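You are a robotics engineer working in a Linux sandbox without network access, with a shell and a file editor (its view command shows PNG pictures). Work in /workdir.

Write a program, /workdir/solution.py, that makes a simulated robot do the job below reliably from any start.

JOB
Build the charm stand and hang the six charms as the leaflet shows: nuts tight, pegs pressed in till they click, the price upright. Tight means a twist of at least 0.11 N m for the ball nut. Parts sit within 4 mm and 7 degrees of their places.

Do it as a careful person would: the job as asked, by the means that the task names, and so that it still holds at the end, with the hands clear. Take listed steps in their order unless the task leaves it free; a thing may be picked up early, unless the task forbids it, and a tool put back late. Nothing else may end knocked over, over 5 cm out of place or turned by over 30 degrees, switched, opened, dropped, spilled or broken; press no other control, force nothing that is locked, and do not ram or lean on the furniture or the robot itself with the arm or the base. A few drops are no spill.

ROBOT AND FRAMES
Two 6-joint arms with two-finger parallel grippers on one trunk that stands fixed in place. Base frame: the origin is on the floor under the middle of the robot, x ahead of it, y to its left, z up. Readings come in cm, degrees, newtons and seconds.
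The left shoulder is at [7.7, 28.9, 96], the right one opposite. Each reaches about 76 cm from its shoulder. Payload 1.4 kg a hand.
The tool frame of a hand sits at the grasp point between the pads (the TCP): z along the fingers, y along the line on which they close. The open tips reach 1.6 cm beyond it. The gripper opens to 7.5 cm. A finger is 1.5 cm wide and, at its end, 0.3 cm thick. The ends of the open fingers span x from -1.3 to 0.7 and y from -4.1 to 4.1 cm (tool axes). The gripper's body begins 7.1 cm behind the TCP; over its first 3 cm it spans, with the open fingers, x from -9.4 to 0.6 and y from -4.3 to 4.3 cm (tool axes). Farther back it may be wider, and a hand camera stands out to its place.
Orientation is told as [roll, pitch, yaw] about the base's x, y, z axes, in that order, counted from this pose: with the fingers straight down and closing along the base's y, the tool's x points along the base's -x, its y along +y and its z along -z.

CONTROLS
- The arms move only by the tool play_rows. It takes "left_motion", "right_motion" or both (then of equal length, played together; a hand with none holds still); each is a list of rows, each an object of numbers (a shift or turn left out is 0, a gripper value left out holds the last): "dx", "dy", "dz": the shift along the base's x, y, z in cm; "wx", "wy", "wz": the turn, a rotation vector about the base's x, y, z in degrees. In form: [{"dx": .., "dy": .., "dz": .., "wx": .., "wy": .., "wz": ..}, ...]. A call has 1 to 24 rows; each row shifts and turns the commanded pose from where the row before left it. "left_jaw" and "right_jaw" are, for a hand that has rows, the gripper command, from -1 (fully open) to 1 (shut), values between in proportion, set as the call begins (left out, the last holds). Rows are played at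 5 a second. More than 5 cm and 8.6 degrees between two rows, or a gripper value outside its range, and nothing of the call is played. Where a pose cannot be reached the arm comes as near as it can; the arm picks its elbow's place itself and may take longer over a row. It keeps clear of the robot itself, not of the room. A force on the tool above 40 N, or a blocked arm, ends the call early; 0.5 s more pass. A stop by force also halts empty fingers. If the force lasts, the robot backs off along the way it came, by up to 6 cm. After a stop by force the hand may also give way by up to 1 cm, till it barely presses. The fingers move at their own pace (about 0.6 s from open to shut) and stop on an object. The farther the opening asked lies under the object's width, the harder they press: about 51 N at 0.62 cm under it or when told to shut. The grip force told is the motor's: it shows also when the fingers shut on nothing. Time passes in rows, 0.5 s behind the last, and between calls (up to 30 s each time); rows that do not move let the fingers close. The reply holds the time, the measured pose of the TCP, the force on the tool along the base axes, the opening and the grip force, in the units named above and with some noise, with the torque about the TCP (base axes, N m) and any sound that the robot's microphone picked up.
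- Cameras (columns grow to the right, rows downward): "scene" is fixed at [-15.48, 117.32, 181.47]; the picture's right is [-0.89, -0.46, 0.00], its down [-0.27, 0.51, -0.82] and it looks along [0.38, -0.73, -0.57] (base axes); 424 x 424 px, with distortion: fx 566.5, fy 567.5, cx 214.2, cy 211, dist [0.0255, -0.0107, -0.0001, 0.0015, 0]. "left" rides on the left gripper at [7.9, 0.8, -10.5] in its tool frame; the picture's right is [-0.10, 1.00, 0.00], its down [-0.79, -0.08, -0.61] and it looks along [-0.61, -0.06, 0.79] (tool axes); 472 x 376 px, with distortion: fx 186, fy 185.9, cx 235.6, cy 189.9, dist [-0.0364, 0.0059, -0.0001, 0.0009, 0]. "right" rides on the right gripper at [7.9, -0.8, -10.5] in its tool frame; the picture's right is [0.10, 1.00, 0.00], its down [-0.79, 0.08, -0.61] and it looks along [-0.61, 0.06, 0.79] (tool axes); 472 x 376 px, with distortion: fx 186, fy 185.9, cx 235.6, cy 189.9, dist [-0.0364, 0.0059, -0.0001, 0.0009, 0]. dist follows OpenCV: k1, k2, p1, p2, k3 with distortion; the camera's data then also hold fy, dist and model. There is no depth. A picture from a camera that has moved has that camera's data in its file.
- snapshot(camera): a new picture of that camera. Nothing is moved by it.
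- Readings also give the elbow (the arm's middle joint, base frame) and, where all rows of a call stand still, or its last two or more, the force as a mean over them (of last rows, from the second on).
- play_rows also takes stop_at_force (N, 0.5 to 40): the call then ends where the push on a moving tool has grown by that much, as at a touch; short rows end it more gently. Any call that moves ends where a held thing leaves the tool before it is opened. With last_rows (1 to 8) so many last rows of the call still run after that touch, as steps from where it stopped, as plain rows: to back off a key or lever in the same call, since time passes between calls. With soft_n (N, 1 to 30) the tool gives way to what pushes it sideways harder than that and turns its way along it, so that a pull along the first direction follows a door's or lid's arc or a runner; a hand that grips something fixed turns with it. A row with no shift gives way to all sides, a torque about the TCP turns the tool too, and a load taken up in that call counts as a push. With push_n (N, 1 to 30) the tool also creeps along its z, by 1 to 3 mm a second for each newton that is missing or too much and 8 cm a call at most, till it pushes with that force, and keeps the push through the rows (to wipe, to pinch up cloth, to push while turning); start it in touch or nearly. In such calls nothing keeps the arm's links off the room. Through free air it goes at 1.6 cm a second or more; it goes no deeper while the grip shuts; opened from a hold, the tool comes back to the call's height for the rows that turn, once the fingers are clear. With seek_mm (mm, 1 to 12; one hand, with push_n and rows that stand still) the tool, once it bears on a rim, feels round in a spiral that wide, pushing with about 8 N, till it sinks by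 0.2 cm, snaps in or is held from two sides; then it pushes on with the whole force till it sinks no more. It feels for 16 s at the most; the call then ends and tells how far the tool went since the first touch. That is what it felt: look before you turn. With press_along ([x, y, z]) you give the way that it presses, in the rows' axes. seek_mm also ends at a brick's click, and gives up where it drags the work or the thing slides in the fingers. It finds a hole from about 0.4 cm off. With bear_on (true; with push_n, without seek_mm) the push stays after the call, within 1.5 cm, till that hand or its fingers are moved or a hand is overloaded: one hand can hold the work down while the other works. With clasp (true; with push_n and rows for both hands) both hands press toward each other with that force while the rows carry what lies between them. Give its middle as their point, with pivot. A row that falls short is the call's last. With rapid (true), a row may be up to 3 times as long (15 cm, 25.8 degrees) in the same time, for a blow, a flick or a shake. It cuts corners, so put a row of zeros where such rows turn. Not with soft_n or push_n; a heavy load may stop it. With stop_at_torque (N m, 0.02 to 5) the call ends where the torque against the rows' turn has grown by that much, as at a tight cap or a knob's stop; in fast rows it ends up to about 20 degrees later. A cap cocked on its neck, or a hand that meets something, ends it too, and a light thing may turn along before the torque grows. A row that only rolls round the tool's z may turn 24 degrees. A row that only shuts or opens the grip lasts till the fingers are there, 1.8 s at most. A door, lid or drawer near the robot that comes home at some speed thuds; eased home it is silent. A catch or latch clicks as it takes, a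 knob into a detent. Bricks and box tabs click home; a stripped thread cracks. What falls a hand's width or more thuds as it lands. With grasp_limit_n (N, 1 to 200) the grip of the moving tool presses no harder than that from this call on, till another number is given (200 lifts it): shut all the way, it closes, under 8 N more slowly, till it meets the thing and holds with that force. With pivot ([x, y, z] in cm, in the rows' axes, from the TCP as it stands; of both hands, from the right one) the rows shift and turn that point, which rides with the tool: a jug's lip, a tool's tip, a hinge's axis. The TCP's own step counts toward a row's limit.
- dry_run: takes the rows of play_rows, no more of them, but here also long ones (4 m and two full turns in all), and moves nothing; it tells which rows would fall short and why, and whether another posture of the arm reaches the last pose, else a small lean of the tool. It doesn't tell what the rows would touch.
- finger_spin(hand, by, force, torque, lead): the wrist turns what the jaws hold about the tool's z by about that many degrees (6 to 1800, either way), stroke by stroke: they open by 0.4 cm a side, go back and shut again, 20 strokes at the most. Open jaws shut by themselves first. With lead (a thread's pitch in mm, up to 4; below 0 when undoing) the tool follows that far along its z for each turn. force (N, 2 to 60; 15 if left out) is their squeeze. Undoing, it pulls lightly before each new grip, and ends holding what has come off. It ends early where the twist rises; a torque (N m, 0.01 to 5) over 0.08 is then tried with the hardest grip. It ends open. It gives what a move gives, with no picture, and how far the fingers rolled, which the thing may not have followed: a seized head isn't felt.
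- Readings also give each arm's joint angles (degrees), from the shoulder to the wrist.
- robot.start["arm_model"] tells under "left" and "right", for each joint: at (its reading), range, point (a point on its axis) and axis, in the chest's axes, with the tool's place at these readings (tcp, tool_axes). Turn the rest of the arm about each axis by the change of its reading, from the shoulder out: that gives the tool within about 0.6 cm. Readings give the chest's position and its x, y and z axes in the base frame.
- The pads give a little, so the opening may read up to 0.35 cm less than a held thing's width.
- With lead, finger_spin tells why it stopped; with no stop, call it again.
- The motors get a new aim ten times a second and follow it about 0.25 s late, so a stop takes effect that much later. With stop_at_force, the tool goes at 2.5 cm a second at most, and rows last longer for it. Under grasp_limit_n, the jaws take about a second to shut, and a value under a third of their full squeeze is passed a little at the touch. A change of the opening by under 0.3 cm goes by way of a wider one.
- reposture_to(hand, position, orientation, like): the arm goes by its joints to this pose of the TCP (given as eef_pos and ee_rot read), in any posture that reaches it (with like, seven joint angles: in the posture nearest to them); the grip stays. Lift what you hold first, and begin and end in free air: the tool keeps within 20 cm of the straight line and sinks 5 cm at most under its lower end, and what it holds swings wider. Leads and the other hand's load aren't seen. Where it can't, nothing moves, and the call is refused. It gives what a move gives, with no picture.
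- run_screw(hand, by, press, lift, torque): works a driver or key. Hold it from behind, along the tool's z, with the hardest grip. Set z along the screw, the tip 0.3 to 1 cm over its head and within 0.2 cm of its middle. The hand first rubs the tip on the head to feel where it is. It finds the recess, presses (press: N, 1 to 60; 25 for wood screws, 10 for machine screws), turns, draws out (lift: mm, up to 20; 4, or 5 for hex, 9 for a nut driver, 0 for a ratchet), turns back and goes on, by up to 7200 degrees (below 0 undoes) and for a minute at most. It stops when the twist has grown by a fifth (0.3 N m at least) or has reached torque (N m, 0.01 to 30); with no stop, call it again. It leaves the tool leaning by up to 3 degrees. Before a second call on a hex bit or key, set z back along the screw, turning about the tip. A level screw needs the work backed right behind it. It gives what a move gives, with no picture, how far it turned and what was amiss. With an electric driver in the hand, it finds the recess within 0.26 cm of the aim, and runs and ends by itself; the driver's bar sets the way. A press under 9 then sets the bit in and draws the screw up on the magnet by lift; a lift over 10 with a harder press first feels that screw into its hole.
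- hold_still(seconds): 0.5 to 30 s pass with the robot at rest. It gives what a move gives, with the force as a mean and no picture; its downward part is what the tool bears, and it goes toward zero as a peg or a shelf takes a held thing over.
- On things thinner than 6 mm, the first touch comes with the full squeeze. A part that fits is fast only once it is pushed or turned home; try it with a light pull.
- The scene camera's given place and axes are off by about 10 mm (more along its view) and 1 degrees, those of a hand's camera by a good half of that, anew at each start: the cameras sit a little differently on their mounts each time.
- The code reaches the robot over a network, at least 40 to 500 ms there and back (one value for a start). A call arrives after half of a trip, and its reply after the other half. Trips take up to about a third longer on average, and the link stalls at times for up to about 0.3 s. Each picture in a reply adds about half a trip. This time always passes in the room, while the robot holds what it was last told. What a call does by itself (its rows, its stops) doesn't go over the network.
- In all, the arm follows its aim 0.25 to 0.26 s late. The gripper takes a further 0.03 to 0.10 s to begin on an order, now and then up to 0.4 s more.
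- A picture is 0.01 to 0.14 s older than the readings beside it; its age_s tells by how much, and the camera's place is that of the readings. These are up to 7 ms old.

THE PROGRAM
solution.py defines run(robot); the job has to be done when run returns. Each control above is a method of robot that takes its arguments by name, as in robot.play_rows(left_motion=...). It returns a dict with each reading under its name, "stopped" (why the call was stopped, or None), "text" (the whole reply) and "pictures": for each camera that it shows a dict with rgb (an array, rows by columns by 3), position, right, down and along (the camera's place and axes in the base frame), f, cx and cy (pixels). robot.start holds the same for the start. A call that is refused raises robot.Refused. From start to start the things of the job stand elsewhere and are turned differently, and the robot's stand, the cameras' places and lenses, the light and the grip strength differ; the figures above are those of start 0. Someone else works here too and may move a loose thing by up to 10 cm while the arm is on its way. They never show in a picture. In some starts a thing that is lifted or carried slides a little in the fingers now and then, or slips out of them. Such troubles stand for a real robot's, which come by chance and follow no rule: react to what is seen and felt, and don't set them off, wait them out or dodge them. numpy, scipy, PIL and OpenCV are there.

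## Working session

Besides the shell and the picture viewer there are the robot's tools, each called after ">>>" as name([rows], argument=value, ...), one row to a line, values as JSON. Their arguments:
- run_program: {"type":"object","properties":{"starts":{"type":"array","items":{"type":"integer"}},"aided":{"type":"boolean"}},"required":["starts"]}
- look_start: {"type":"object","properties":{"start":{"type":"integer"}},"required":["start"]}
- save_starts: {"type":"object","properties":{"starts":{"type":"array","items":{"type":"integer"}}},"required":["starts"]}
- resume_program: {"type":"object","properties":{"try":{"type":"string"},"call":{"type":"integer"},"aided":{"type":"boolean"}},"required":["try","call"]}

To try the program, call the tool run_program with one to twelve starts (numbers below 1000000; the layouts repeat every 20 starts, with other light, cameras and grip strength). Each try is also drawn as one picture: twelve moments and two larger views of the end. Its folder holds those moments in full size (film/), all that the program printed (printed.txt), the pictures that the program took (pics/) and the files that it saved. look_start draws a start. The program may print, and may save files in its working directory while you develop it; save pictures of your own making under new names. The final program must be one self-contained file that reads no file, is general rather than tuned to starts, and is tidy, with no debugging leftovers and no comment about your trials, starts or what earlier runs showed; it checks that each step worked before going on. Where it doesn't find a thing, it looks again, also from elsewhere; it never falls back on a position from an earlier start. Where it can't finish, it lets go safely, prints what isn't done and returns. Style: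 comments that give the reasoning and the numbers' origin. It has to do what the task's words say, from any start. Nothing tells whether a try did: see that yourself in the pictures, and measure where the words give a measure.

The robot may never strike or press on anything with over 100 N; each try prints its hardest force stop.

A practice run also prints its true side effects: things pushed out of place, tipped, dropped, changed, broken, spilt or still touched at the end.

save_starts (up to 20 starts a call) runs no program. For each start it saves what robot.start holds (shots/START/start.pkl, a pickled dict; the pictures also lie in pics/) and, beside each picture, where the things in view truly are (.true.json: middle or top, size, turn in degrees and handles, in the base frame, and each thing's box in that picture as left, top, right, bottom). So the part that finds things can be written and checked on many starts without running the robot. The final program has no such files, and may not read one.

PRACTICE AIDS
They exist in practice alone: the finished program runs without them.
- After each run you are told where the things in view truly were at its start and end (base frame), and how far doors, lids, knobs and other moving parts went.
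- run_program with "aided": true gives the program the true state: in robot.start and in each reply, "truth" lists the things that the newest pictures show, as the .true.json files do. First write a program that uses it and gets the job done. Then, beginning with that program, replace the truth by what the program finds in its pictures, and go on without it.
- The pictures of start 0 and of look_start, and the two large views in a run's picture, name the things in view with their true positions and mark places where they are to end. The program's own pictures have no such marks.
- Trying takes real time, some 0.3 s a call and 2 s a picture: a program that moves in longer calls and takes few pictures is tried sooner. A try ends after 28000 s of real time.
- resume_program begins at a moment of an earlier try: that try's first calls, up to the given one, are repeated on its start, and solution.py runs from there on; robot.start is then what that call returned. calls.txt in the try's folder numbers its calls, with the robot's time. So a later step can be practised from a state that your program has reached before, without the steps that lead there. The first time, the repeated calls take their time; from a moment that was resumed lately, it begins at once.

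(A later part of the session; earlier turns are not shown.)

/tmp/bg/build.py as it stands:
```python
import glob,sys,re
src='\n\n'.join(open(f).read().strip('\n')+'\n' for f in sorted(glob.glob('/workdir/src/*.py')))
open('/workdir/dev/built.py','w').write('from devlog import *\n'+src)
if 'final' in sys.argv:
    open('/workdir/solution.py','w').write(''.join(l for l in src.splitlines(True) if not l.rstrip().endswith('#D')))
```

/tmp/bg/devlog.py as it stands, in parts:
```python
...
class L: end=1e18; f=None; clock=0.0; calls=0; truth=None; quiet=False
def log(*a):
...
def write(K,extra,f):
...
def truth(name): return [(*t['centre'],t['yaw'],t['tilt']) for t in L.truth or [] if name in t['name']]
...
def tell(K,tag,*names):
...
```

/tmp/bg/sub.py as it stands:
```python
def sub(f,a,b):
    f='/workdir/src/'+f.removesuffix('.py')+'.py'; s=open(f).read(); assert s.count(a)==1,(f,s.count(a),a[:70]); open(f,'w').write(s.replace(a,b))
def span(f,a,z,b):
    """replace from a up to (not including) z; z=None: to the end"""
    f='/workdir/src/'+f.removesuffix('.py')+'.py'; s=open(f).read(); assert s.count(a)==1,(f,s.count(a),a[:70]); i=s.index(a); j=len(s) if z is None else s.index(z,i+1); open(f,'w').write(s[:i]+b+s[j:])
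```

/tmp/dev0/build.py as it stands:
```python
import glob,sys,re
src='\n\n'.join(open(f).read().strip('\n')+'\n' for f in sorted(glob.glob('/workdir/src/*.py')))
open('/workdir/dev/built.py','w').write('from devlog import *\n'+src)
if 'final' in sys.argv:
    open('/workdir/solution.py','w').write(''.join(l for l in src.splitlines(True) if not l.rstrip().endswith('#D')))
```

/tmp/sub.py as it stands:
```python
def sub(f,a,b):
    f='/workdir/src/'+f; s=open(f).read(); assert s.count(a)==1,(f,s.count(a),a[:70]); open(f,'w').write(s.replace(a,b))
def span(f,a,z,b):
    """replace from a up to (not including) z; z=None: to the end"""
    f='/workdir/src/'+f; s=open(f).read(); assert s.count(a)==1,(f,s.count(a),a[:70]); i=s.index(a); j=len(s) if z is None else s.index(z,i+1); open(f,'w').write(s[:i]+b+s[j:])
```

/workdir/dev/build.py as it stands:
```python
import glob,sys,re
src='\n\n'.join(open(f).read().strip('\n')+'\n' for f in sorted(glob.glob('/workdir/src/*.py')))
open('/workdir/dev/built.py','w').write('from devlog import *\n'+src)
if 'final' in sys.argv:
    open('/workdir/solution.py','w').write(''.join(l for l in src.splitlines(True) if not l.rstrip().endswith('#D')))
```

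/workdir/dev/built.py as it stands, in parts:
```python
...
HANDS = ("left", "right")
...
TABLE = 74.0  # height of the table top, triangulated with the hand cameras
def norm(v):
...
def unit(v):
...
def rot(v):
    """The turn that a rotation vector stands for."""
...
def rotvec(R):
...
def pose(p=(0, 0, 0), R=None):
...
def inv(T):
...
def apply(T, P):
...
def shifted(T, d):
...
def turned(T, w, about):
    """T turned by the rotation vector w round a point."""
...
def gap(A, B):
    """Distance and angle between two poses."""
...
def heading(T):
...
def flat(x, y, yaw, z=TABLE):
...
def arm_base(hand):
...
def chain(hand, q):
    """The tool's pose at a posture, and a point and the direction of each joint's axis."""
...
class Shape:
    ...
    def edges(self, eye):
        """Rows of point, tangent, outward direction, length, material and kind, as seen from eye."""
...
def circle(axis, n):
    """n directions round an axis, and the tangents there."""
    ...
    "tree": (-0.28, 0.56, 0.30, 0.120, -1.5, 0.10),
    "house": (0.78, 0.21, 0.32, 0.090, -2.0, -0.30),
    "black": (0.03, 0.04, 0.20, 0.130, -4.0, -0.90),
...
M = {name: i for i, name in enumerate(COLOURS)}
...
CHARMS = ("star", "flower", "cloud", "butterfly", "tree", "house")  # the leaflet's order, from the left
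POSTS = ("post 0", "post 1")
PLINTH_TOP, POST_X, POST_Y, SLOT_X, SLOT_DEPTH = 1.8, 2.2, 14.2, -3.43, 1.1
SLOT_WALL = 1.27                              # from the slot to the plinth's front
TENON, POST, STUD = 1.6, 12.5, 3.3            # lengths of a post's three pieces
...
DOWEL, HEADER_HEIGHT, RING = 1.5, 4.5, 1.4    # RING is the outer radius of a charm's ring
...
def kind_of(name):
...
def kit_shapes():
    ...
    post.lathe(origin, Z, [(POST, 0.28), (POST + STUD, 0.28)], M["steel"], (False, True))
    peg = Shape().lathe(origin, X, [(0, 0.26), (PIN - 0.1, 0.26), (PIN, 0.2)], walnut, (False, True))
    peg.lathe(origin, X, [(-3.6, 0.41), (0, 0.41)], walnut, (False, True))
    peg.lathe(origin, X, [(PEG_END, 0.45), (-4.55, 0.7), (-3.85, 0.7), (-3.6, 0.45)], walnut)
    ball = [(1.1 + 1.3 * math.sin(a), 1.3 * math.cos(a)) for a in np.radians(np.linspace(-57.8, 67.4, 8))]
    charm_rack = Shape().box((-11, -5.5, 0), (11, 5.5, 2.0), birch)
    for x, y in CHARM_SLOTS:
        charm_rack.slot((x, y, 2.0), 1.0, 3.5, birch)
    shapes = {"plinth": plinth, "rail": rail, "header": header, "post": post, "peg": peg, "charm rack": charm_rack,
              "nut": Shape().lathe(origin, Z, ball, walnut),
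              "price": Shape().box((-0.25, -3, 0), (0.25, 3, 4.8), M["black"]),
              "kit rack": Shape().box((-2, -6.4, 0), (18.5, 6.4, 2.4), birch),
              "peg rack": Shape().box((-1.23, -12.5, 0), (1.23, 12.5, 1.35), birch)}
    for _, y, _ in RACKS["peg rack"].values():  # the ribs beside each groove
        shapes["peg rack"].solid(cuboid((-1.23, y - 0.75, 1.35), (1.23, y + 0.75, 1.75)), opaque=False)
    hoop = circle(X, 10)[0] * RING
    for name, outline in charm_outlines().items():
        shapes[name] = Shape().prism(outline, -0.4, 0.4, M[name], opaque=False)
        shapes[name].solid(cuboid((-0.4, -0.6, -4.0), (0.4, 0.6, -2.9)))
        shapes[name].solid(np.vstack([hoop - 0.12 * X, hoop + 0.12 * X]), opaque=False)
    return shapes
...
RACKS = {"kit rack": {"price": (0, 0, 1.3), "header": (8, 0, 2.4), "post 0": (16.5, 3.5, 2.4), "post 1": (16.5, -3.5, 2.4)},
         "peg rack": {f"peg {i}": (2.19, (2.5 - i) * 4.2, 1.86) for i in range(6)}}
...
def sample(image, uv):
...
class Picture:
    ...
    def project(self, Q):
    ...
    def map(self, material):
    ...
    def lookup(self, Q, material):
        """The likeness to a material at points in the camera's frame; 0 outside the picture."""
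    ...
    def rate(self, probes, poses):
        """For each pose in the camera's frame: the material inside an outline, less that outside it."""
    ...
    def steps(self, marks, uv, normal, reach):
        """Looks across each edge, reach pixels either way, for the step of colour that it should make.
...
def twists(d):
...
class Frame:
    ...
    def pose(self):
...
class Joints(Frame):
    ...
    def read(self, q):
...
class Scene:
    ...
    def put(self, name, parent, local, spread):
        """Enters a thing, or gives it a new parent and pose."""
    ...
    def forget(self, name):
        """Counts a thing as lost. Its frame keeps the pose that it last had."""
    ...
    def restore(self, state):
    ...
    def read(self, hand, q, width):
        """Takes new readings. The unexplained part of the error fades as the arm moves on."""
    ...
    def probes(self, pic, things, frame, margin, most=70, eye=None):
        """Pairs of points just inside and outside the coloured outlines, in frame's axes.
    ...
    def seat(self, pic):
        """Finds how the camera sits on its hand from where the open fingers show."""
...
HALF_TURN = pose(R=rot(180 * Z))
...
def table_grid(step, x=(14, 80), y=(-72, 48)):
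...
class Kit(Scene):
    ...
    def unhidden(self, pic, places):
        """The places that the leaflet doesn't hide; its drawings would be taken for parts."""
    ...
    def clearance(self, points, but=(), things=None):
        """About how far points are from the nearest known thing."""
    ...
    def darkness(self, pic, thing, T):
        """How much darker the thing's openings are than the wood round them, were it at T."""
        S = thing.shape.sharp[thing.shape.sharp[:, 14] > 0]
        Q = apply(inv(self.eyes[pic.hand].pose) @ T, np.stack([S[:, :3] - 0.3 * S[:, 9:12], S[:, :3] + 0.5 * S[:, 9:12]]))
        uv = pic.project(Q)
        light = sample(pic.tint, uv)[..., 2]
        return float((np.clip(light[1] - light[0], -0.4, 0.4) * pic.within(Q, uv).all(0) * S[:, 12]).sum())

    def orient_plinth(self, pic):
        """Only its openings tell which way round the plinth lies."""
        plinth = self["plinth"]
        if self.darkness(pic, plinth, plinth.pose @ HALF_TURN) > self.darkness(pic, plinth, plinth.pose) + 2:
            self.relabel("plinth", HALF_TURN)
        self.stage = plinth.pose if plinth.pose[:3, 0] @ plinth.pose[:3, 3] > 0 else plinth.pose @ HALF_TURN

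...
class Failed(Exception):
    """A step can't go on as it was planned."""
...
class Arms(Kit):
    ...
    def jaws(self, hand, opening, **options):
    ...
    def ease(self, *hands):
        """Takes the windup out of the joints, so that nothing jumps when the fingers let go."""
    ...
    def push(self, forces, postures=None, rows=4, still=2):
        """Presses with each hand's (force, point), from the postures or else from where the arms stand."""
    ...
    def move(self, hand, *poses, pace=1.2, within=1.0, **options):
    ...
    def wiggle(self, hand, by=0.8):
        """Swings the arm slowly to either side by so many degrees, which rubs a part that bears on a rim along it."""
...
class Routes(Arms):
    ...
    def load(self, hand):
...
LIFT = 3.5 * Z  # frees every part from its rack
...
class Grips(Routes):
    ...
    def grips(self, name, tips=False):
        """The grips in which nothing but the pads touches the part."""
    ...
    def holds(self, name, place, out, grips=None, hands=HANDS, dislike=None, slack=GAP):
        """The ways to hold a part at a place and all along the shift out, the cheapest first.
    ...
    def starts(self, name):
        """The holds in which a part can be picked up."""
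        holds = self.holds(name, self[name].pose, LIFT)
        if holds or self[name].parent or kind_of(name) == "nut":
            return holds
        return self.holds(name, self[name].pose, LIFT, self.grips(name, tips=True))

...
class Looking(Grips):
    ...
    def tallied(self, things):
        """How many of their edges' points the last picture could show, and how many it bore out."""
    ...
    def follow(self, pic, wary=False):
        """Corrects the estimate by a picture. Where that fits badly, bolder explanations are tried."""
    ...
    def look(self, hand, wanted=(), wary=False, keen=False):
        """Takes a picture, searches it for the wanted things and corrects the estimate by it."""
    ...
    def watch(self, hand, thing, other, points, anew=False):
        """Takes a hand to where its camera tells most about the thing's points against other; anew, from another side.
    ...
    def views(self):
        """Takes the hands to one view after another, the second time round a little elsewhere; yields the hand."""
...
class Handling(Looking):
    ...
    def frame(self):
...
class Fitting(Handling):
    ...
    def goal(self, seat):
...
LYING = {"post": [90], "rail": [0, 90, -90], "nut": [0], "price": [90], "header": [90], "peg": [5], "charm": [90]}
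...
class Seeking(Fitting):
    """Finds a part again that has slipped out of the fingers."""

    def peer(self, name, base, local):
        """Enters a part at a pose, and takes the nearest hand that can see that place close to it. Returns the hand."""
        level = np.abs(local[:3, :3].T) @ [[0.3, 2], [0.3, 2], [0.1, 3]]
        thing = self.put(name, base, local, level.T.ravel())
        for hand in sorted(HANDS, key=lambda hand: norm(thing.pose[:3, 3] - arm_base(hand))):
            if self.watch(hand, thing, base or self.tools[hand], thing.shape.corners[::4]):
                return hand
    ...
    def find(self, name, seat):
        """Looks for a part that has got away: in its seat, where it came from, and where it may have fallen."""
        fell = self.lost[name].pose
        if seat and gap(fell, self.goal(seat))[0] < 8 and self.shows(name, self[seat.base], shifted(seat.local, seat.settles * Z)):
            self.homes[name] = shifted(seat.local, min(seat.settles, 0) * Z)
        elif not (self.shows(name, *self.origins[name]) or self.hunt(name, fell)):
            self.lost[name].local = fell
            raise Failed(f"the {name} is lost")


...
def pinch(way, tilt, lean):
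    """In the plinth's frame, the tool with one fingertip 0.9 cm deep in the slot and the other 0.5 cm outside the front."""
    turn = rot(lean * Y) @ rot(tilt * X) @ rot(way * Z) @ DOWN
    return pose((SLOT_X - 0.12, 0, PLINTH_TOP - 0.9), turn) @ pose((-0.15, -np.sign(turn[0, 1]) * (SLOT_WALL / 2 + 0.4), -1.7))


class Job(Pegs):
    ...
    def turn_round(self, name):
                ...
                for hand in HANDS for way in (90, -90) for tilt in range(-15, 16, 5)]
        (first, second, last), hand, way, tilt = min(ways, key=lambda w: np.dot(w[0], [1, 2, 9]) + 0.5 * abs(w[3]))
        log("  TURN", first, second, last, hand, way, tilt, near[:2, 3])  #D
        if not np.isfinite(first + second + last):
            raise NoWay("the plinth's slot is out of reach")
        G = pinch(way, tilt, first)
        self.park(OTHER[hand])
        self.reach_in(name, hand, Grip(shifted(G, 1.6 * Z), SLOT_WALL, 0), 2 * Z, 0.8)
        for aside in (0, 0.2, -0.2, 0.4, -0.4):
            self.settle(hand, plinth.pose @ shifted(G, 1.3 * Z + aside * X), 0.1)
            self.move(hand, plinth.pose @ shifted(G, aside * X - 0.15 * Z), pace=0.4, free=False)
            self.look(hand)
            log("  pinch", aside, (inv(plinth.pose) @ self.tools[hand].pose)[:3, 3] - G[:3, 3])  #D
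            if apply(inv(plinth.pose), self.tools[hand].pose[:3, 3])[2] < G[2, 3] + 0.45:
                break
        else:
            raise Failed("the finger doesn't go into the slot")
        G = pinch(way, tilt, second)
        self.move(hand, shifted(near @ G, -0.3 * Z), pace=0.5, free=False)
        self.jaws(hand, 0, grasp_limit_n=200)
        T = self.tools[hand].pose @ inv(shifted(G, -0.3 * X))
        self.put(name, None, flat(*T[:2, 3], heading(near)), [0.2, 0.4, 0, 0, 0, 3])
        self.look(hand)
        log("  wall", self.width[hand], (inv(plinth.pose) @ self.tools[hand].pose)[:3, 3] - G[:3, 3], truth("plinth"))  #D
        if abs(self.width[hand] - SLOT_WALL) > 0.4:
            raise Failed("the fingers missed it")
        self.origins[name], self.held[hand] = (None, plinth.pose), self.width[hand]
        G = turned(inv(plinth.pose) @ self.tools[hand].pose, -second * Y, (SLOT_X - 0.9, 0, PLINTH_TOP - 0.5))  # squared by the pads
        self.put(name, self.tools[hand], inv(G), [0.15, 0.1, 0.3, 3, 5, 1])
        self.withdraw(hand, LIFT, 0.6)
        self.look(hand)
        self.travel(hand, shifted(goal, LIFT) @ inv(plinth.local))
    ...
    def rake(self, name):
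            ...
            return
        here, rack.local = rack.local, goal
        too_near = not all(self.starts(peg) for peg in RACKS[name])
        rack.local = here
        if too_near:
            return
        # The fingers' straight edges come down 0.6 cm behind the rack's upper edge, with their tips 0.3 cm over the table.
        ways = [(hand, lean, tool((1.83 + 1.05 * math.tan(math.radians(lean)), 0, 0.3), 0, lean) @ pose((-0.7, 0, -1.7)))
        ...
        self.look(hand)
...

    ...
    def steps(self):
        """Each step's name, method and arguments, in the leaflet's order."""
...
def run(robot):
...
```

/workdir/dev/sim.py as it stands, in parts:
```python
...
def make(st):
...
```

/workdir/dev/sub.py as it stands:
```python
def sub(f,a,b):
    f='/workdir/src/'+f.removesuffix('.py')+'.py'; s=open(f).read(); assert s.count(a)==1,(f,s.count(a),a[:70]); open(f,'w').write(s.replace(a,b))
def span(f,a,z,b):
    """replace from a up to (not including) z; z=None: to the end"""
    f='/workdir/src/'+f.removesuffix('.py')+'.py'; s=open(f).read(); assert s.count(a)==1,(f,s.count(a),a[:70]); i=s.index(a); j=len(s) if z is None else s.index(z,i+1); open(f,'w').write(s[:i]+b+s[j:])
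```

```bash
cd /workdir; grep -vE "LOOK|search|survey|strayed|surprise" runs/044_start25/log.txt | cut -c1-200 | head -24; sed -n '9,26p' runs/044_start25/trace.txt | cut -c1-190; sed -n '/def move/,/def resync/p;/def push/,/^    def [a-z_]*(/p' src/50_arms.py | head -120
```

```text
[15|26] STEP plinth
[15|26]   TURN 14 8 0 right 90 0 [ 55.08 -11.51]
[18|36]   CHECK plinth 96 1.0
[20|38]   CHECK plinth 89 0.99
[21|39]   at grip [0.03 0.02 0.04] [-0.13  0.01 -0.05]
[26|45]   pinch 0 [ 0.15 -0.01  1.01]
[31|52]   pinch 0.2 [0.16 0.07 1.01]
[36|58]   pinch -0.2 [-0.17  0.09  0.29]
[39|62]   wall 1.28 [0.27 0.1  0.47] [(56.2, -11.2, 74.9, 98.0, 0)]
[40|66]   !! play_rows stopped in row 10 (right hand): the held thing left the tool; the commanded pose is now the measured one
[42|68] FAILED turn_round ('plinth',) stopped in row 10 (right hand): the held thing left the tool; the commanded pose is now the measured one turn_round>withdraw>move>glide>play
[51|79]   watch 0.0 0.29 [ 10.81  26.36 -30.27]
[53|85]   SHOWS plinth None 170 0.95
[53|85]   watch 0.0 0.41 [  9.77 -24.39 -28.57]
[55|91]   SHOWS plinth None 121 1.0
[55|91]   TURN 10 8 0 right 90 0 [ 54.44 -11.6 ]
[58|103]    BETTER plinth 0 98 [74 73] [ 59.97 -14.13]
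[58|103]   CHECK plinth 74 0.99
[58|103] FAILED turn_round ('plinth',) it has been moved turn_round>reach_in>check
[67|114]   TURN inf inf inf left 90 -15 [ 60.13 -15.17]
[67|114] FAILED turn_round ('plinth',) the plinth's slot is out of reach turn_round
[75|120]   TURN inf inf inf left 90 -15 [ 59.17 -15.3 ]
[75|120] FAILED turn_round ('plinth',) the plinth's slot is out of reach turn_round
[83|127]   TURN inf inf inf left 90 -15 [ 59.15 -15.33]
[16|31] left 12 aim [ 28.37  35.08 103.99] miss [-0.06  0.03 -0.02] dq [-0.02  0.01 -0.02  0.17  0.09 -0.22] q [-20. -21. 109.  71.  70. -43.] w 7.5
[17|36] right 18 aim [ 61.39 -10.54  80.55] miss [ 0.13  0.04 -0.07] dq [ 0.07  0.29 -0.38 -0.13  0.25 -0.17] q [ 16.  67.  42.  55.  93. 100.] w 2.09
[19|38] right 1 aim [ 61.36 -10.44  79.61] miss [-0.5  -0.17 -0.73] dq [ 0.03 -0.07  1.48 -0.35  0.19 -0.03] q [ 16.  68.  45.  53.  93. 100.] w 2.09
[21|39] right 1 aim [ 61.37 -10.42  78.63] miss [ 0.03  0.03 -0.03] dq [ 0.03 -0.05  0.22 -0.31  0.02 -0.03] q [ 16.  68.  44.  52.  93. 100.] w 2.09
[22|41] right 1 aim [ 61.37 -10.42  78.33] miss [0.17 0.07 0.27] dq [ 0.02 -0.   -0.51  0.15  0.03  0.03] q [ 16.  69.  44.  52.  93. 100.] w 2.09
[23|42] right 1 aim [ 61.37 -10.42  78.33] miss [-0.15 -0.03 -0.28] dq [ 0.02 -0.06  0.72 -0.43  0.04  0.04] q [ 16.  69.  45.  51.  93. 100.] w 2.09
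[24|43] right 1 aim [ 61.37 -10.42  78.33] miss [-0.06 -0.01  0.03] dq [-0.   -0.24  0.41 -0.16 -0.04  0.  ] q [ 16.  68.  45.  51.  93. 100.] w 2.09
[25|45] right 4 aim [ 61.36 -10.42  76.88] miss [-0.11  0.03  1.14] dq [-0.03 -1.12 -0.38  1.58 -0.32 -0.06] q [ 16.  69.  45.  51.  93. 100.] w 2.09
[27|47] right 1 aim [ 61.2  -10.4   78.32] miss [-0.14 -0.08 -0.25] dq [-0.11  0.07  0.37 -0.12 -0.25 -0.07] q [ 16.  68.  46.  51.  93. 100.] w 2.09
[28|48] right 1 aim [ 61.2  -10.4   78.32] miss [-0.05 -0.09 -0.08] dq [-0.13 -0.04  0.26 -0.1  -0.2  -0.03] q [ 16.  68.  46.  51.  93. 100.] w 2.09
[29|50] right 1 aim [ 61.2  -10.4   78.32] miss [ 0.02 -0.09  0.04] dq [-0.13 -0.21  0.35 -0.23 -0.13  0.05] q [ 16.  68.  46.  51.  93. 100.] w 2.09
[30|52] right 5 aim [ 61.19 -10.4   76.86] miss [ 0.03 -0.08  1.17] dq [-0.14 -1.08 -0.49  1.46 -0.19 -0.08] q [ 16.  68.  46.  50.  93. 100.] w 2.09
[32|54] right 1 aim [ 61.57 -10.36  78.33] miss [ 0.05 -0.09 -0.31] dq [-0.07  0.88 -1.14  0.61  0.07  0.03] q [ 16.  70.  41.  53.  93. 100.] w 2.09
[33|55] right 1 aim [ 61.57 -10.36  78.32] miss [ 0.02 -0.09 -0.33] dq [-0.07  0.57 -0.46  0.12  0.06  0.01] q [ 16.  70.  42.  53.  93. 100.] w 2.09
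[34|56] right 1 aim [ 61.57 -10.36  78.32] miss [-0.07 -0.1  -0.45] dq [-0.07  0.63 -0.34  0.15  0.02  0.  ] q [ 16.  70.  42.  53.  93. 100.] w 2.09
[35|58] right 3 aim [ 61.56 -10.35  76.87] miss [ 0.01 -0.1   0.45] dq [-0.08 -0.4  -0.25  0.68  0.06  0.01] q [ 16.  70.  44.  51.  93. 100.] w 2.09
[37|61] right 8 aim [ 59.56 -10.68  76.56] miss [1.15 0.17 0.86] dq [-0.09 -1.15  0.97 -2.97  0.24 -0.02] q [ 16.  71.  40.  56.  93. 100.] w 2.09
[46|72] right 3 aim [ 61.35 -10.36  84.7 ] miss [-0.09 -0.03 -0.52] dq [ 0.02  1.82 -2.65  1.54  0.07 -0.  ] q [ 16.  73.  22.  72.  92. 100.] w 0.0
    def push(self, forces, postures=None, rows=4, still=2):
        """Presses with each hand's (force, point), from the postures or else from where the arms stand."""
        commands = {}
        for hand, (force, at) in forces.items():
            q = (postures or self.q)[hand]
            extra = windup(self.joints[hand].links(q), force, at)
            extra += np.clip(extra, -1, 1) * trailing(hand, q) + self.lag[hand].mean(0)
            commands[hand] = [self.command[hand] + (q + extra - self.command[hand]) * (i + 1) / rows for i in range(rows)]
        self.play(commands, still, insist=True)

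    def aim_at(self, hand, T):
    def move(self, hand, *poses, pace=1.2, within=1.0, **options):
        self.glide({hand: self.straight(hand, poses, within)}, pace, **options)

    def withdraw(self, hand, shift, pace=1.2):
        """Shifts a hand as nearly by that much as it can."""
        self.move(hand, shifted(self.tools[hand].pose, shift), pace=pace, within=np.inf, insist=True)

    def wiggle(self, hand, by=0.8):
        """Swings the arm slowly to either side by so many degrees, which rubs a part that bears on a rim along it."""
        slack = trailing(hand, self.q[hand])[0]
        swings = [*np.multiply((0.5, 0.75, 1, 1, -0.3, -0.55, -0.8, -1, -1), slack + by), slack, slack, 0]
        self.play({hand: [self.command[hand] + swing * np.eye(6)[0] for swing in swings]}, 1, insist=True)

    def picture(self, hand):
        """A picture from where the last reply left the hand. The place told with it has a bias of its own, so it isn't used."""
        pic = self.pictures[hand] = Picture(self.robot.snapshot(camera=hand)["pictures"][hand], hand)
        self.balance(pic)
        return pic
```

```bash
cd /workdir; cat > src/77_seeking.py <<'E'
# ---------------------------------------------------------------- parts that have got away

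# The turns that bring a part from upright to how it may come to rest. A charm also stands on its edge.
RESTS = {"post": [90 * Y, 0 * Y], "rail": [0 * Y, 90 * Y], "nut": [0 * Y], "price": [90 * Y, 0 * Y], "header": [90 * Y],
         "peg": [5 * Y], "charm": [90 * Y, *np.outer(range(0, 121, 24), X)]}
# The turns that leave its outline as it is.
LOOKALIKES = {"price": 180 * np.eye(3), "header": [180 * Z], "rail": 180 * np.eye(3),
              **dict.fromkeys(("star", "flower"), np.outer(range(72, 360, 72), X))}


class Seeking(Fitting):
    """Finds a part again that has slipped out of the fingers."""

    def peer(self, name, base, local, first=None):
        """Enters a part at a pose and takes a hand close to it: the nearest, or one that sees it otherwise than first did.

        Returns that hand, or None."""
        level = np.abs(local[:3, :3].T) @ ([[0.3, 2], [0.3, 2], [0.1, 3]] if base else [[0.3, 4], [0.3, 4], [0.25, 4]])
        thing = self[name] if name in self.things else self.put(name, base, local, level.T.ravel())
        for hand in sorted(HANDS, key=lambda hand: norm(thing.pose[:3, 3] - arm_base(hand)) + 100 * (hand == first)):
            if self.watch(hand, thing, base or self.tools[hand], thing.shape.corners[::4], anew=hand == first):
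                return hand
        return None

    def shows(self, name, base, local):
        """Whether close looks from two sides find a part at that pose; if so, it is entered there."""
        # Straight edges are found easily, on other things too, so more of them have to agree.
        least = 0.35 if base and kind_of(name) in ("nut", "peg", "charm") else 0.55
        hand, tally = None, np.zeros(2)
        for _ in range(2):
            hand = self.peer(name, base, local, hand)
            if hand:
                self.look(hand)
                log("  SHOWS", name, base and base.name, self[name].seen, self[name].agreement)  #D
                tally += self.tallied([self[name]])
                if self[name].seen > 15 and self[name].agreement < 0.6 * least:
                    break
        else:
            if tally[0] > 8 and tally[1] > least * tally[0]:
                return True
        self.forget(name)
        return False

    def sight(self, hand, material):
        """A new picture in which no known thing counts as that material, and the way into its camera's frame."""
        pic, back = self.look(hand), inv(self.eyes[hand].pose)
        alike = [material, M["birch"]] if material == M["oak"] else [material]
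        for thing in self.things.values():
            Q = apply(back @ thing.pose, thing.shape.corners)
            if thing.shape.sharp[0, 13] in alike and Q[:, 2].min() > 2:
                outline = cv2.convexHull(np.int32(pic.project(Q)))
                cv2.polylines(cv2.fillConvexPoly(pic.map(material), outline, 0), [outline], True, 0, 3)
        return pic, back

    def clue(self, sight, thing, T):
        """From about -1 to 1: whether what a coloured outline leaves open fits the pose T. That is a ring, a shaft, print or holes."""
        pic, S = sight[0], sight[1] @ T

        def light(points):
            return sample(pic.tint, pic.project(apply(S, points)))[..., 2]

        if thing.name in CHARMS:
            across = light(circle(X, 24)[0] * np.linspace(RING - 0.5, RING + 0.25, 9)[:, None, None])
            return min(4 * np.percentile(np.ptp(across, axis=0), 25), 1.0)
        if thing.name in POSTS:
            sides = np.outer(np.linspace(0.6, 1.6, 7), unit(np.cross(Z, inv(S)[:3, 3])))
            across = light(sides[:, None, None] * np.array([1, -1])[:, None, None] + np.outer(np.arange(1, POST), Z))
            return min(6 * np.percentile(np.ptp(across, axis=0), 25), 1.0)
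        if thing.name == "rail":
            return self.darkness(pic, thing, S) / 2
        if thing.name in ("price", "header"):
            printed = light(np.array([[(0, y, z) for y in np.arange(-2, 2, 0.1)] for z in np.arange(1.5, 3.5, 0.2)])).std() > 0.12
            return 1.0 if printed == (inv(S)[0, 3] < 0) else -1.0
        return 0.0

    def rated(self, sights, thing, poses):
        """How well a thing's outline fits all the sights, at poses that are turned about alike."""
        ratings = []
        for pic, back in sights:
            eye = inv(back @ poses[len(poses) // 2])[:3, 3]
            ratings.append(pic.rate(self.probes(pic, [thing], thing, 0.5, 60, eye), back @ poses))
        return np.mean(ratings, 0)

    def grounds(self, near, within):
        """The free places round a point where a part may lie: on the table, on the plinth or on a rack."""
        places = table_grid(0.5, near[0] + np.array([-within, within]), near[1] + np.array([-within, within]))
        for base in (self[name] for name in ("plinth", "kit rack", "peg rack", "charm rack")):
            planes, middle, *_ = base.shape.solids[0]
            places[(apply(inv(base.pose), places + Z) @ planes[:, :3].T + planes[:, 3]).max(1) < 0, 2] += 2 * middle[2]
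        return places[self.clearance(places + 0.6 * Z) > 0.3]

    def lying(self, sights, name, fell, places):
        """The likeliest pose of a fallen part, and its rating. Of poses that look alike, it has more likely turned little as it fell."""
        thing = self.lost[name]
        coloured = thing.shape.sharp[thing.shape.sharp[:, 13] < M["white"]]
        middle, material = coloured[:, :3].mean(0), int(coloured[0, 13])

        def score(found):
            rating, T = found
            return rating + 0.4 * np.mean([self.clue(sight, thing, T) for sight in sights]) - gap(T, fell)[1] / 2000

        found = []
        for rest in RESTS[kind_of(name)]:
            local = pose(R=rot(rest)) @ pose(-middle)
            spots = places - apply(local, thing.shape.corners)[:, 2].min() * Z
            spots = spots[np.min([pic.lookup(apply(back, spots)[None], material)[0] for pic, back in sights], 0) > 0.25]
            for angle in range(0, 1 if kind_of(name) == "nut" else 360, 8) if len(spots) else ():
                poses = np.tile(pose(R=rot(angle * Z)) @ local, (len(spots), 1, 1))
                poses[:, :3, 3] += spots
                ratings = self.rated(sights, thing, poses)
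                found.append((ratings.max(), poses[ratings.argmax()]))
        best = [(0.0, fell)]
        # It may lean on something, which takes two sights to tell. A post's heading stays, as only its tenon is rated.
        spread = np.repeat([0.25, (name not in POSTS) * max(15 / thing.shape.solids[0][2], 2)], 3) * (len(sights) - 0.7)
        for rating, T in sorted(found, key=score)[-8:]:
            for i in range(4):
                poses = T @ pose(middle) @ twists(self.random.normal(size=(80, 6)) * spread * 0.6 ** i) @ pose(-middle)
                ratings = self.rated(sights, thing, poses)
                rating, T = max((rating, T), (ratings.max(), poses[ratings.argmax()]), key=lambda pair: pair[0])
            floor = apply(T, thing.shape.corners)[:, 2].min() - 0.4
            alike = [T @ turned(np.eye(4), turn, middle) for turn in [0 * X, *LOOKALIKES.get(name, ())]]
            best += [(rating, S) for S in alike if apply(S, thing.shape.corners)[:, 2].min() > floor]
        rating, T = max(best[1:] or best, key=score)
        log("  LYING", name, len(sights), rating, score((rating, T)), T[:3, 3], rotvec(T), truth(name.split()[0]))  #D
        return T, rating

    def hunt(self, name, fell):
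        """Searches round the place where a part fell, first from above it. A find is looked at closely from two sides."""
        shape = self.lost[name].shape
        material = int(shape.sharp[:, 13].min())

        def close_look(T, first=None):
            hand = self.peer(name, None, T, first)
            self.forget(name)
            return hand

        below = flat(*fell[:2, 3], 0, TABLE + 3) @ pose(R=rot(90 * Y))
        for hand in itertools.chain(filter(None, [close_look(below)]), self.views()):
            sights = [self.sight(hand, material)]
            T, rating = self.lying(sights, name, fell, self.unhidden(sights[0][0], self.grounds(fell[:3, 3], 20)))
            if rating > 0.35:
                for _ in range(2):
                    hand = close_look(T, hand if len(sights) > 1 else None)
                    sights += [self.sight(hand, material)] if hand else []
                T, rating = self.lying(sights[-2:], name, fell, self.grounds(apply(T, shape.corners).mean(0), 10))
                if rating > 0.4 and self.shows(name, None, T):
                    return True
        return False

    def find(self, name, seat):
        """Looks for a part that has got away: in its seat, where it came from, and where it may have fallen."""
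        fell = self.lost[name].pose
        if seat and gap(fell, self.goal(seat))[0] < 8 and self.shows(name, self[seat.base], shifted(seat.local, seat.settles * Z)):
            self.homes[name] = shifted(seat.local, min(seat.settles, 0) * Z)
        elif not (self.shows(name, *self.origins[name]) or self.hunt(name, fell)):
            self.lost[name].local = fell
            raise Failed(f"the {name} is lost")
E
python3 - <<'E'
import sys; sys.path.insert(0,'/workdir/dev')
from sub import *
sub('45_finding','''        """How much darker the thing's openings are than the wood round them, were it at T."""''','''        """How much darker the thing's openings are than the wood round them, were it at T in the camera's frame."""''')
sub('45_finding',"Q = apply(inv(self.eyes[pic.hand].pose) @ T, np.stack(","Q = apply(T, np.stack(")
sub('45_finding',"""        if self.darkness(pic, plinth, plinth.pose @ HALF_TURN) > self.darkness(pic, plinth, plinth.pose) + 2:""","""        T = inv(self.eyes[pic.hand].pose) @ plinth.pose
        if self.darkness(pic, plinth, T @ HALF_TURN) > self.darkness(pic, plinth, T) + 2:""")
sub('60_grips',"""        return self.holds(name, self[name].pose, LIFT, self.grips(name, tips=True))""","""        # The tips may touch what it lies on.
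        return self.holds(name, shifted(self[name].pose, 0.3 * Z), LIFT, self.grips(name, tips=True))""")
sub('90_job',"""        here, rack.local = rack.local, goal
        too_near = not all(self.starts(peg) for peg in RACKS[name])
        rack.local = here
        if too_near:
            return
""","""        here, within_reach = rack.local, []
        for rack.local in (goal, here):
            within_reach.append(sum(bool(self.starts(peg)) for peg in RACKS[name]))
        if within_reach[0] < within_reach[1]:
            return
""")
sub('90_job',"""        G = pinch(way, tilt, second)
        self.move(hand, shifted(near @ G, -0.3 * Z), pace=0.5, free=False)
        self.jaws(hand, 0, grasp_limit_n=200)
""","""        # The plinth's friction holds the hand back by 1 cm. Only a grip to the slot's bottom bears its overhang.
        G = pinch(way, tilt, second)
        self.jaws(hand, SLOT_WALL + 0.3)
        self.move(hand, near @ shifted(G, X - 0.8 * Z), pace=0.5, free=False)
        self.push({hand: (-4 * Z, self.tools[hand].pose[:3, 3])})
        self.wiggle(hand, 0.3)
        self.jaws(hand, 0, grasp_limit_n=200)
        self.ease(hand)
""")
sub('90_job',"""        if abs(self.width[hand] - SLOT_WALL) > 0.4:
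            raise Failed("the fingers missed it")
        self.origins[name], self.held[hand] = (None, plinth.pose), self.width[hand]
        G = turned(inv(plinth.pose) @ self.tools[hand].pose, -second * Y, (SLOT_X - 0.9, 0, PLINTH_TOP - 0.5))  # squared by the pads
""","""        T = inv(plinth.pose) @ self.tools[hand].pose
        if abs(self.width[hand] - SLOT_WALL) > 0.4 or T[2, 3] > G[2, 3] + 0.3 + 0.1 * self.whim:
            raise Failed("the fingers have no hold on it")
        self.origins[name], self.held[hand] = (None, plinth.pose), self.width[hand]
        G = turned(T, -second * Y, (SLOT_X - 0.9, 0, PLINTH_TOP - 0.5))  # squared by the pads
""")
sub('90_job',"pose((SLOT_X - 0.12, 0, PLINTH_TOP - 0.9), turn)","pose((SLOT_X - 0.2, 0, PLINTH_TOP - 0.9), turn)")
sub('90_job',"for aside in (0, 0.2, -0.2, 0.4, -0.4):","for aside in (0, -0.2, 0.2, -0.4, 0.4):")
E
python3 dev/build.py; cp dev/built.py dev/sim.py /tmp/bg/; cat > /tmp/bg/t31.py <<'E'
from sim import *
L.quiet=True
K0=make(4); K,_=restore('/tmp/sim_4_peg_1_0.pkl',K0); K.robot=R=K0.robot; R.K=K; R.q={h:K.q[h].copy() for h in HANDS}; R.cmd={h:K.command[h].copy() for h in HANDS}; K.notes=[]
on=False
for what,step,*args in K.steps():
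    on=on or step==K.rake
    if not on or what=='price': continue
    if what=='star': break
    try: step(*args)
    except Failed as e: K.notes.append('FAILED '+str(e)); print(what,K.notes,flush=True); break
    if K.notes: print(what,K.notes,flush=True)
    K.notes=[]
print(K['peg rack'].pose[:2,3],K['plinth'].pose[:2,3],heading(K['plinth'].pose))
E
cd /tmp/bg; (NOBUILD=1 python3 t31.py > /tmp/t31.txt 2>&1 &); cd /workdir; cat > dev/t32.py <<'E'
from t4 import *
import built
def case(run,name,ns):
    S=[]
    for n in ns:
        K,p,t=load(run,n,Job)
        if name in K.things: K.forget(name)
        K.follow(p); K.look=lambda h:p
        S.append(K.sight(p.hand,int(K.lost[name].shape.sharp[:,13].min())))
        if len(S)==1:
            tr=[x for x in t if name.split()[0] in x['name']]; fell=pose(np.array(K.lost[name].pose[:3,3]))
            t0=time.time(); T,r=K.lying(S,name,fell,K.unhidden(p,K.grounds(fell[:3,3],20))); print(run[-2:],name,'one',round(r,2),T[:3,3],round(time.time()-t0,1),'s',end=' | ')
    t0=time.time(); T,r=K.lying(S[-2:],name,fell,K.grounds(apply(T,K.lost[name].shape.corners).mean(0),10))
    th=K.put(name,None,T,[.3,.3,.3,4,4,4]); K.follow(p)
    print('two',round(r,2),apply(T,th.shape.solids[0][1]),'z',T[:3,2],'x',T[:3,0],round(time.time()-t0,1),'s agree',th.seen,round(th.agreement,2),'starts',len(K.starts(name)),[(x['centre'],x['yaw'],x['tilt']) for x in tr][:2],flush=True)
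    ims=[]
    for pic,back in S[-2:]:
        im=(pic.rgb[:,:,::-1]*255).astype(np.uint8); c=pic.project(apply(back@T,th.shape.corners).mean(0)); M_=np.float32([[-3,0,150+3*c[0]],[0,-3,150+3*c[1]]]); im=cv2.warpAffine(im,M_,(300,300))
        P=np.vstack([th.shape.edges(inv(back@T)[:3,3])[:,:3]]+([circle(X,24)[0]*RING] if name in CHARMS else []))
        for u in pic.project(apply(back@T,P)): cv2.circle(im,tuple(np.int32(M_@[*u,1])),1,(0,255,0),-1)
        ims.append(im)
    return np.hstack(ims)
I=[case('044_start33','star',[13,14,15]),case('044_start33','house',[51,53,59]),case('044_start26','cloud',[34,35,36]),case('044_start28','flower',[13,14,41]),case('044_start33','peg 1',[36,37,39]),case('044_start28','post 0',[68,69,71])]
cv2.imwrite('v/a.png',np.vstack([np.hstack(I[i:i+2]) for i in (0,2,4)]))
E
time NOBUILD=1 python3 dev/t32.py 2>&1 | cut -c1-330; cat /tmp/t31.txt
```

```text
33 star one 0.74 [ 41.88 -37.63  76.52] 0.5 s | two 0.77 [ 44.71 -38.73  76.61] z [-0.92  0.37  0.08] x [-0.06  0.08 -1.  ] 1.1 s agree 43 0.81 starts 8 [([43.4, -37.7, 76.9], -110.0, 81)]
33 house one 0.19 [ 53.48 -39.62  76.71] 0.4 s | two 0.39 [ 54.08 -43.72  76.06] z [-0.83  0.55 -0.01] x [ 0.25  0.36 -0.9 ] 0.7 s agree 35 0.17 starts 0 [([52.8, -42.7, 76.4], -122.0, 90)]
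26 cloud one 0.84 [ 59.31 -40.18  78.07] 0.5 s | two 0.79 [ 59.21 -40.18  74.79] z [-0.3  -0.1   0.95] x [0.8  0.52 0.3 ] 0.8 s agree 30 0.47 starts 20 [([59.1, -39.3, 76.8], -62.0, 0)]
28 flower one 0.6 [ 40.58 -31.72  77.92] 0.7 s | two 0.58 [ 38.94 -33.4   75.6 ] z [0.08 0.2  0.98] x [ 0.9  -0.45  0.02] 1.0 s agree 54 0.59 starts 76 [([39.1, -34.8, 76.0], -90.0, 72)]
33 peg 1 one 0.86 [51.15  4.91 73.66] 0.2 s | two 0.82 [51.41  3.76 74.02] z [-0.01 -0.17  0.99] x [ 0.46 -0.88 -0.15] 0.5 s agree 26 0.85 starts 10 [([31.2, -0.7, 75.2], -93.0, 90), ([39.3, 0.6, 75.8], -76.0, 90)]
28 post 0 one 0.34 [56.47 35.54 75.07] 0.2 s | two 0.71 [54.96 28.9  74.15] z [-0.24 -0.97  0.  ] x [-0. -0. -1.] 0.4 s agree 21 0.67 starts 0 [([47.6, 34.8, 74.9], -80.0, 90), ([60.5, 25.2, 83.5], -79.0, 0)]
real	0m14.330s
user	0m13.768s
sys	0m0.157s
```

View /workdir/v/a.png

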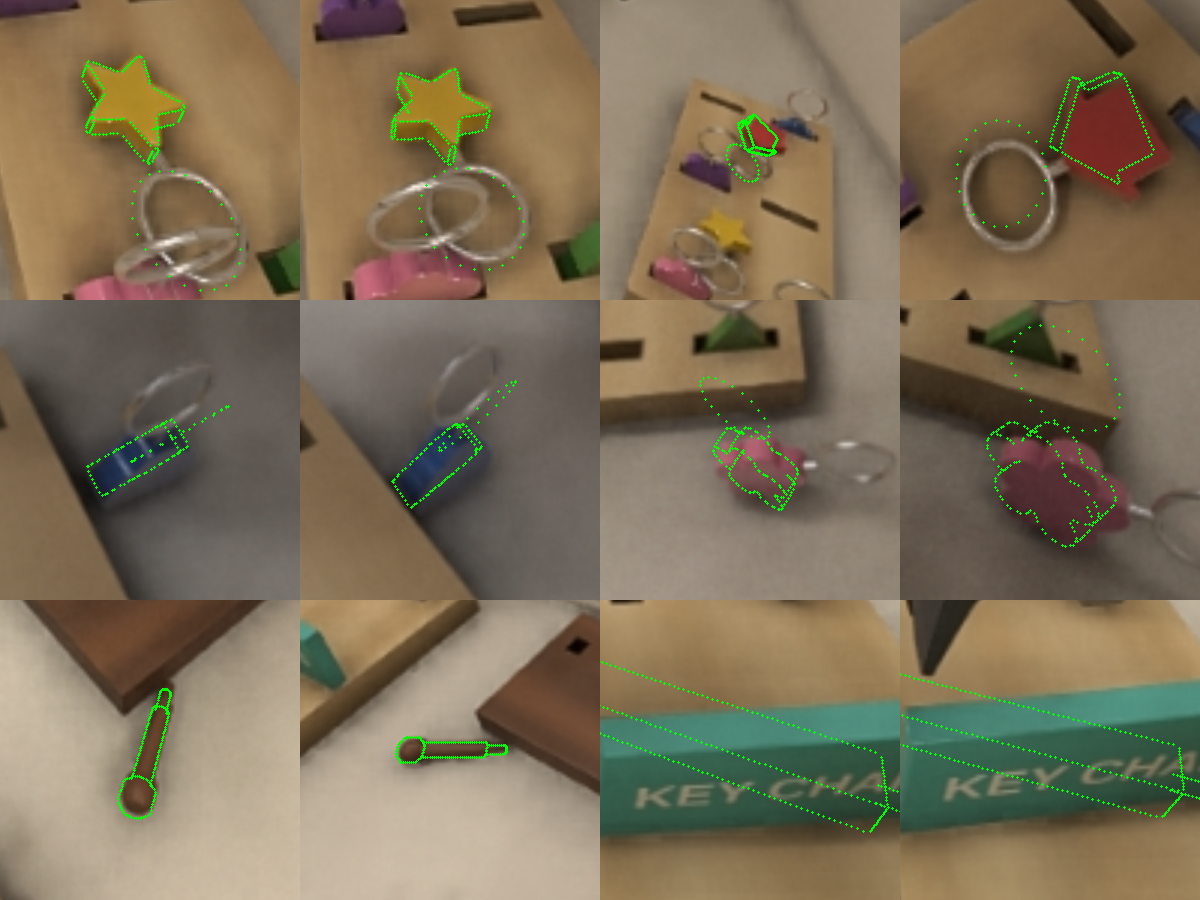

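```bash
cd /workdir; python3 - <<'E'
import sys; sys.path.insert(0,'/workdir/dev')
from sub import *
F='77_seeking'
sub(F,"range(0, 121, 24)","range(0, 121, 12)")
sub(F,"""            Q = apply(back @ thing.pose, thing.shape.corners)
            if thing.shape.sharp[0, 13] in alike and Q[:, 2].min() > 2:
                outline = cv2.convexHull(np.int32(pic.project(Q)))
""","""            Q = apply(back @ thing.pose, thing.shape.skin)
            if thing.shape.sharp[0, 13] in alike and Q[:, 2].max() > 2:
                outline = cv2.convexHull(np.int32(pic.project(Q[Q[:, 2] > 2])))
""")
sub(F,"""            across = light(circle(X, 24)[0] * np.linspace(RING - 0.5, RING + 0.25, 9)[:, None, None])
            return min(4 * np.percentile(np.ptp(across, axis=0), 25), 1.0)
""","""            # Unlike an edge, the wire is lighter or darker than both its sides.
            across = light(circle(X, 24)[0] * (RING + np.linspace(-0.62, 0.38, 11))[:, None, None])
            ridge = np.sqrt(np.maximum((across[3:-3] - across[:-6]) * (across[3:-3] - across[6:]), 0))
            return np.minimum(6 * ridge.max(0), 1).mean()
""")
span(F,"    def lying(self","    def hunt(",'''    def lying(self, sights, name, fell, places):
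        """The likeliest pose of a fallen part, and its rating. Of poses that look alike, it has more likely turned little as it fell."""
        thing = self.lost[name]
        coloured = thing.shape.sharp[thing.shape.sharp[:, 13] < M["white"]]
        middle, material = coloured[:, :3].mean(0), int(coloured[0, 13])
        # It may lean on something, which takes two sights to tell.
        spread = np.repeat([0.25, max(15 / thing.shape.solids[0][2], 2)], 3) * (len(sights) - 0.7)

        def score(found):
            rating, T = found
            return rating + 0.5 * np.mean([self.clue(sight, thing, T) for sight in sights]) - gap(T, fell)[1] / 2000

        def improved(found):
            for i in range(4):
                poses = found[1] @ pose(middle) @ twists(self.random.normal(size=(80, 6)) * spread * 0.65 ** i) @ pose(-middle)
                found = max([found, *sorted(zip(self.rated(sights, thing, poses), poses), key=lambda pair: pair[0])[-20:]], key=score)
            return found

        finds = []
        for rest in RESTS[kind_of(name)]:
            local = pose(R=rot(rest)) @ pose(-middle)
            spots = places - apply(local, thing.shape.corners)[:, 2].min() * Z
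            spots = spots[np.min([pic.lookup(apply(back, spots)[None], material)[0] for pic, back in sights], 0) > 0.25]
            for angle in range(0, 1 if kind_of(name) == "nut" else 360, 8) if len(spots) else ():
                poses = np.tile(pose(R=rot(angle * Z)) @ local, (len(spots), 1, 1))
                poses[:, :3, 3] += spots
                ratings = self.rated(sights, thing, poses)
                finds.append((ratings.max(), poses[ratings.argmax()]))
        if not finds:
            return 0.0, fell
        finds = [(rating, T @ turned(np.eye(4), turn, middle)) for rating, T in map(improved, sorted(finds, key=score)[-10:])
                 for turn in [0 * X, *LOOKALIKES.get(name, ())]]
        found = improved(max(finds, key=score))
        log("  LYING", name, len(sights), found[0], score(found), found[1][:3, 3], rotvec(found[1]), truth(name.split()[0]))  #D
        return found

''')
sub(F,"T, rating = self.lying(sights, name","rating, T = self.lying(sights, name")
sub(F,"T, rating = self.lying(sights[-2:]","rating, T = self.lying(sights[-2:]")
sub('30_parts','"house": (0.78, 0.21, 0.32, 0.090, -2.0, -0.30)','"house": (0.94, 0.23, 0.48, 0.100, -2.0, -0.30)')
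s=open('dev/t32.py').read().replace('T,r=K.lying','r,T=K.lying')
s=s.replace("    ims=[]\n","    ims=[]\n    if name=='house': print([sample(pc.tint,pc.project(apply(b,np.array([[53.6,-43.2,76.8]]))))[0] for pc,b in S])\n")
open('dev/t32.py','w').write(s)
E
python3 dev/build.py; time NOBUILD=1 python3 dev/t32.py 2>&1 | cut -c1-250; cat /tmp/t31.txt
```

```text
33 star one 0.74 [ 41.69 -37.67  76.7 ] 1.1 s | two 0.78 [ 44.78 -38.82  76.43] z [-0.96  0.28 -0.02] x [-0.   -0.09 -1.  ] 1.8 s agree 44 0.77 starts 8 [([43.4, -37.7, 76.9], -110.0, 81)]
33 house one 0.36 [ 53.52 -42.73  80.78] 0.8 s | two 0.34 [ 53.82 -42.98  77.25] z [-0.89  0.45  0.08] x [-0.46 -0.88 -0.12] 1.4 s agree 35 0.11 starts 0 [([52.8, -42.7, 76.4], -122.0, 90)]
[array([ 0.95, -0.01, -1.1 ], dtype=float32), array([ 0.89,  0.02, -1.06], dtype=float32), array([ 0.9 ,  0.02, -1.28], dtype=float32)]
26 cloud one 0.84 [ 58.9  -40.21  78.15] 1.1 s | two 0.76 [ 58.93 -39.96  75.32] z [-0.02 -0.1   1.  ] x [0.88 0.47 0.06] 1.6 s agree 22 0.59 starts 26 [([59.1, -39.3, 76.8], -62.0, 0)]
28 flower one 0.62 [ 38.13 -36.22  77.08] 1.4 s | two 0.59 [ 38.68 -33.57  75.56] z [-0.09 -0.91  0.4 ] x [ 0.99 -0.02  0.16] 1.9 s agree 55 0.8 starts 26 [([39.1, -34.8, 76.0], -90.0, 72)]
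33 peg 1 one 0.87 [51.05  5.02 73.72] 0.4 s | two 0.82 [51.45  3.92 73.59] z [ 0.1  -0.26  0.96] x [ 0.46 -0.84 -0.28] 0.6 s agree 26 0.88 starts 14 [([31.2, -0.7, 75.2], -93.0, 90), ([39.3, 0.6, 75.8], -76.0, 90)]
28 post 0 one 0.35 [56.51 35.55 75.07] 0.5 s | two 0.66 [54.11 28.81 74.75] z [-0.27 -0.96 -0.04] x [ 0.02  0.04 -1.  ] 1.0 s agree 23 0.52 starts 0 [([47.6, 34.8, 74.9], -80.0, 90), ([60.5, 25.2, 83.5], -79.0, 0)]
peg 1 ['hole 6 peg 3 tilt 0.8 plan 99.0', 'FAILED no way to hold it']
[ 32.03 -25.75] [ 41.47 -36.11] -61.196054387547996
real	0m20.835s
user	0m20.625s
sys	0m0.147s
```

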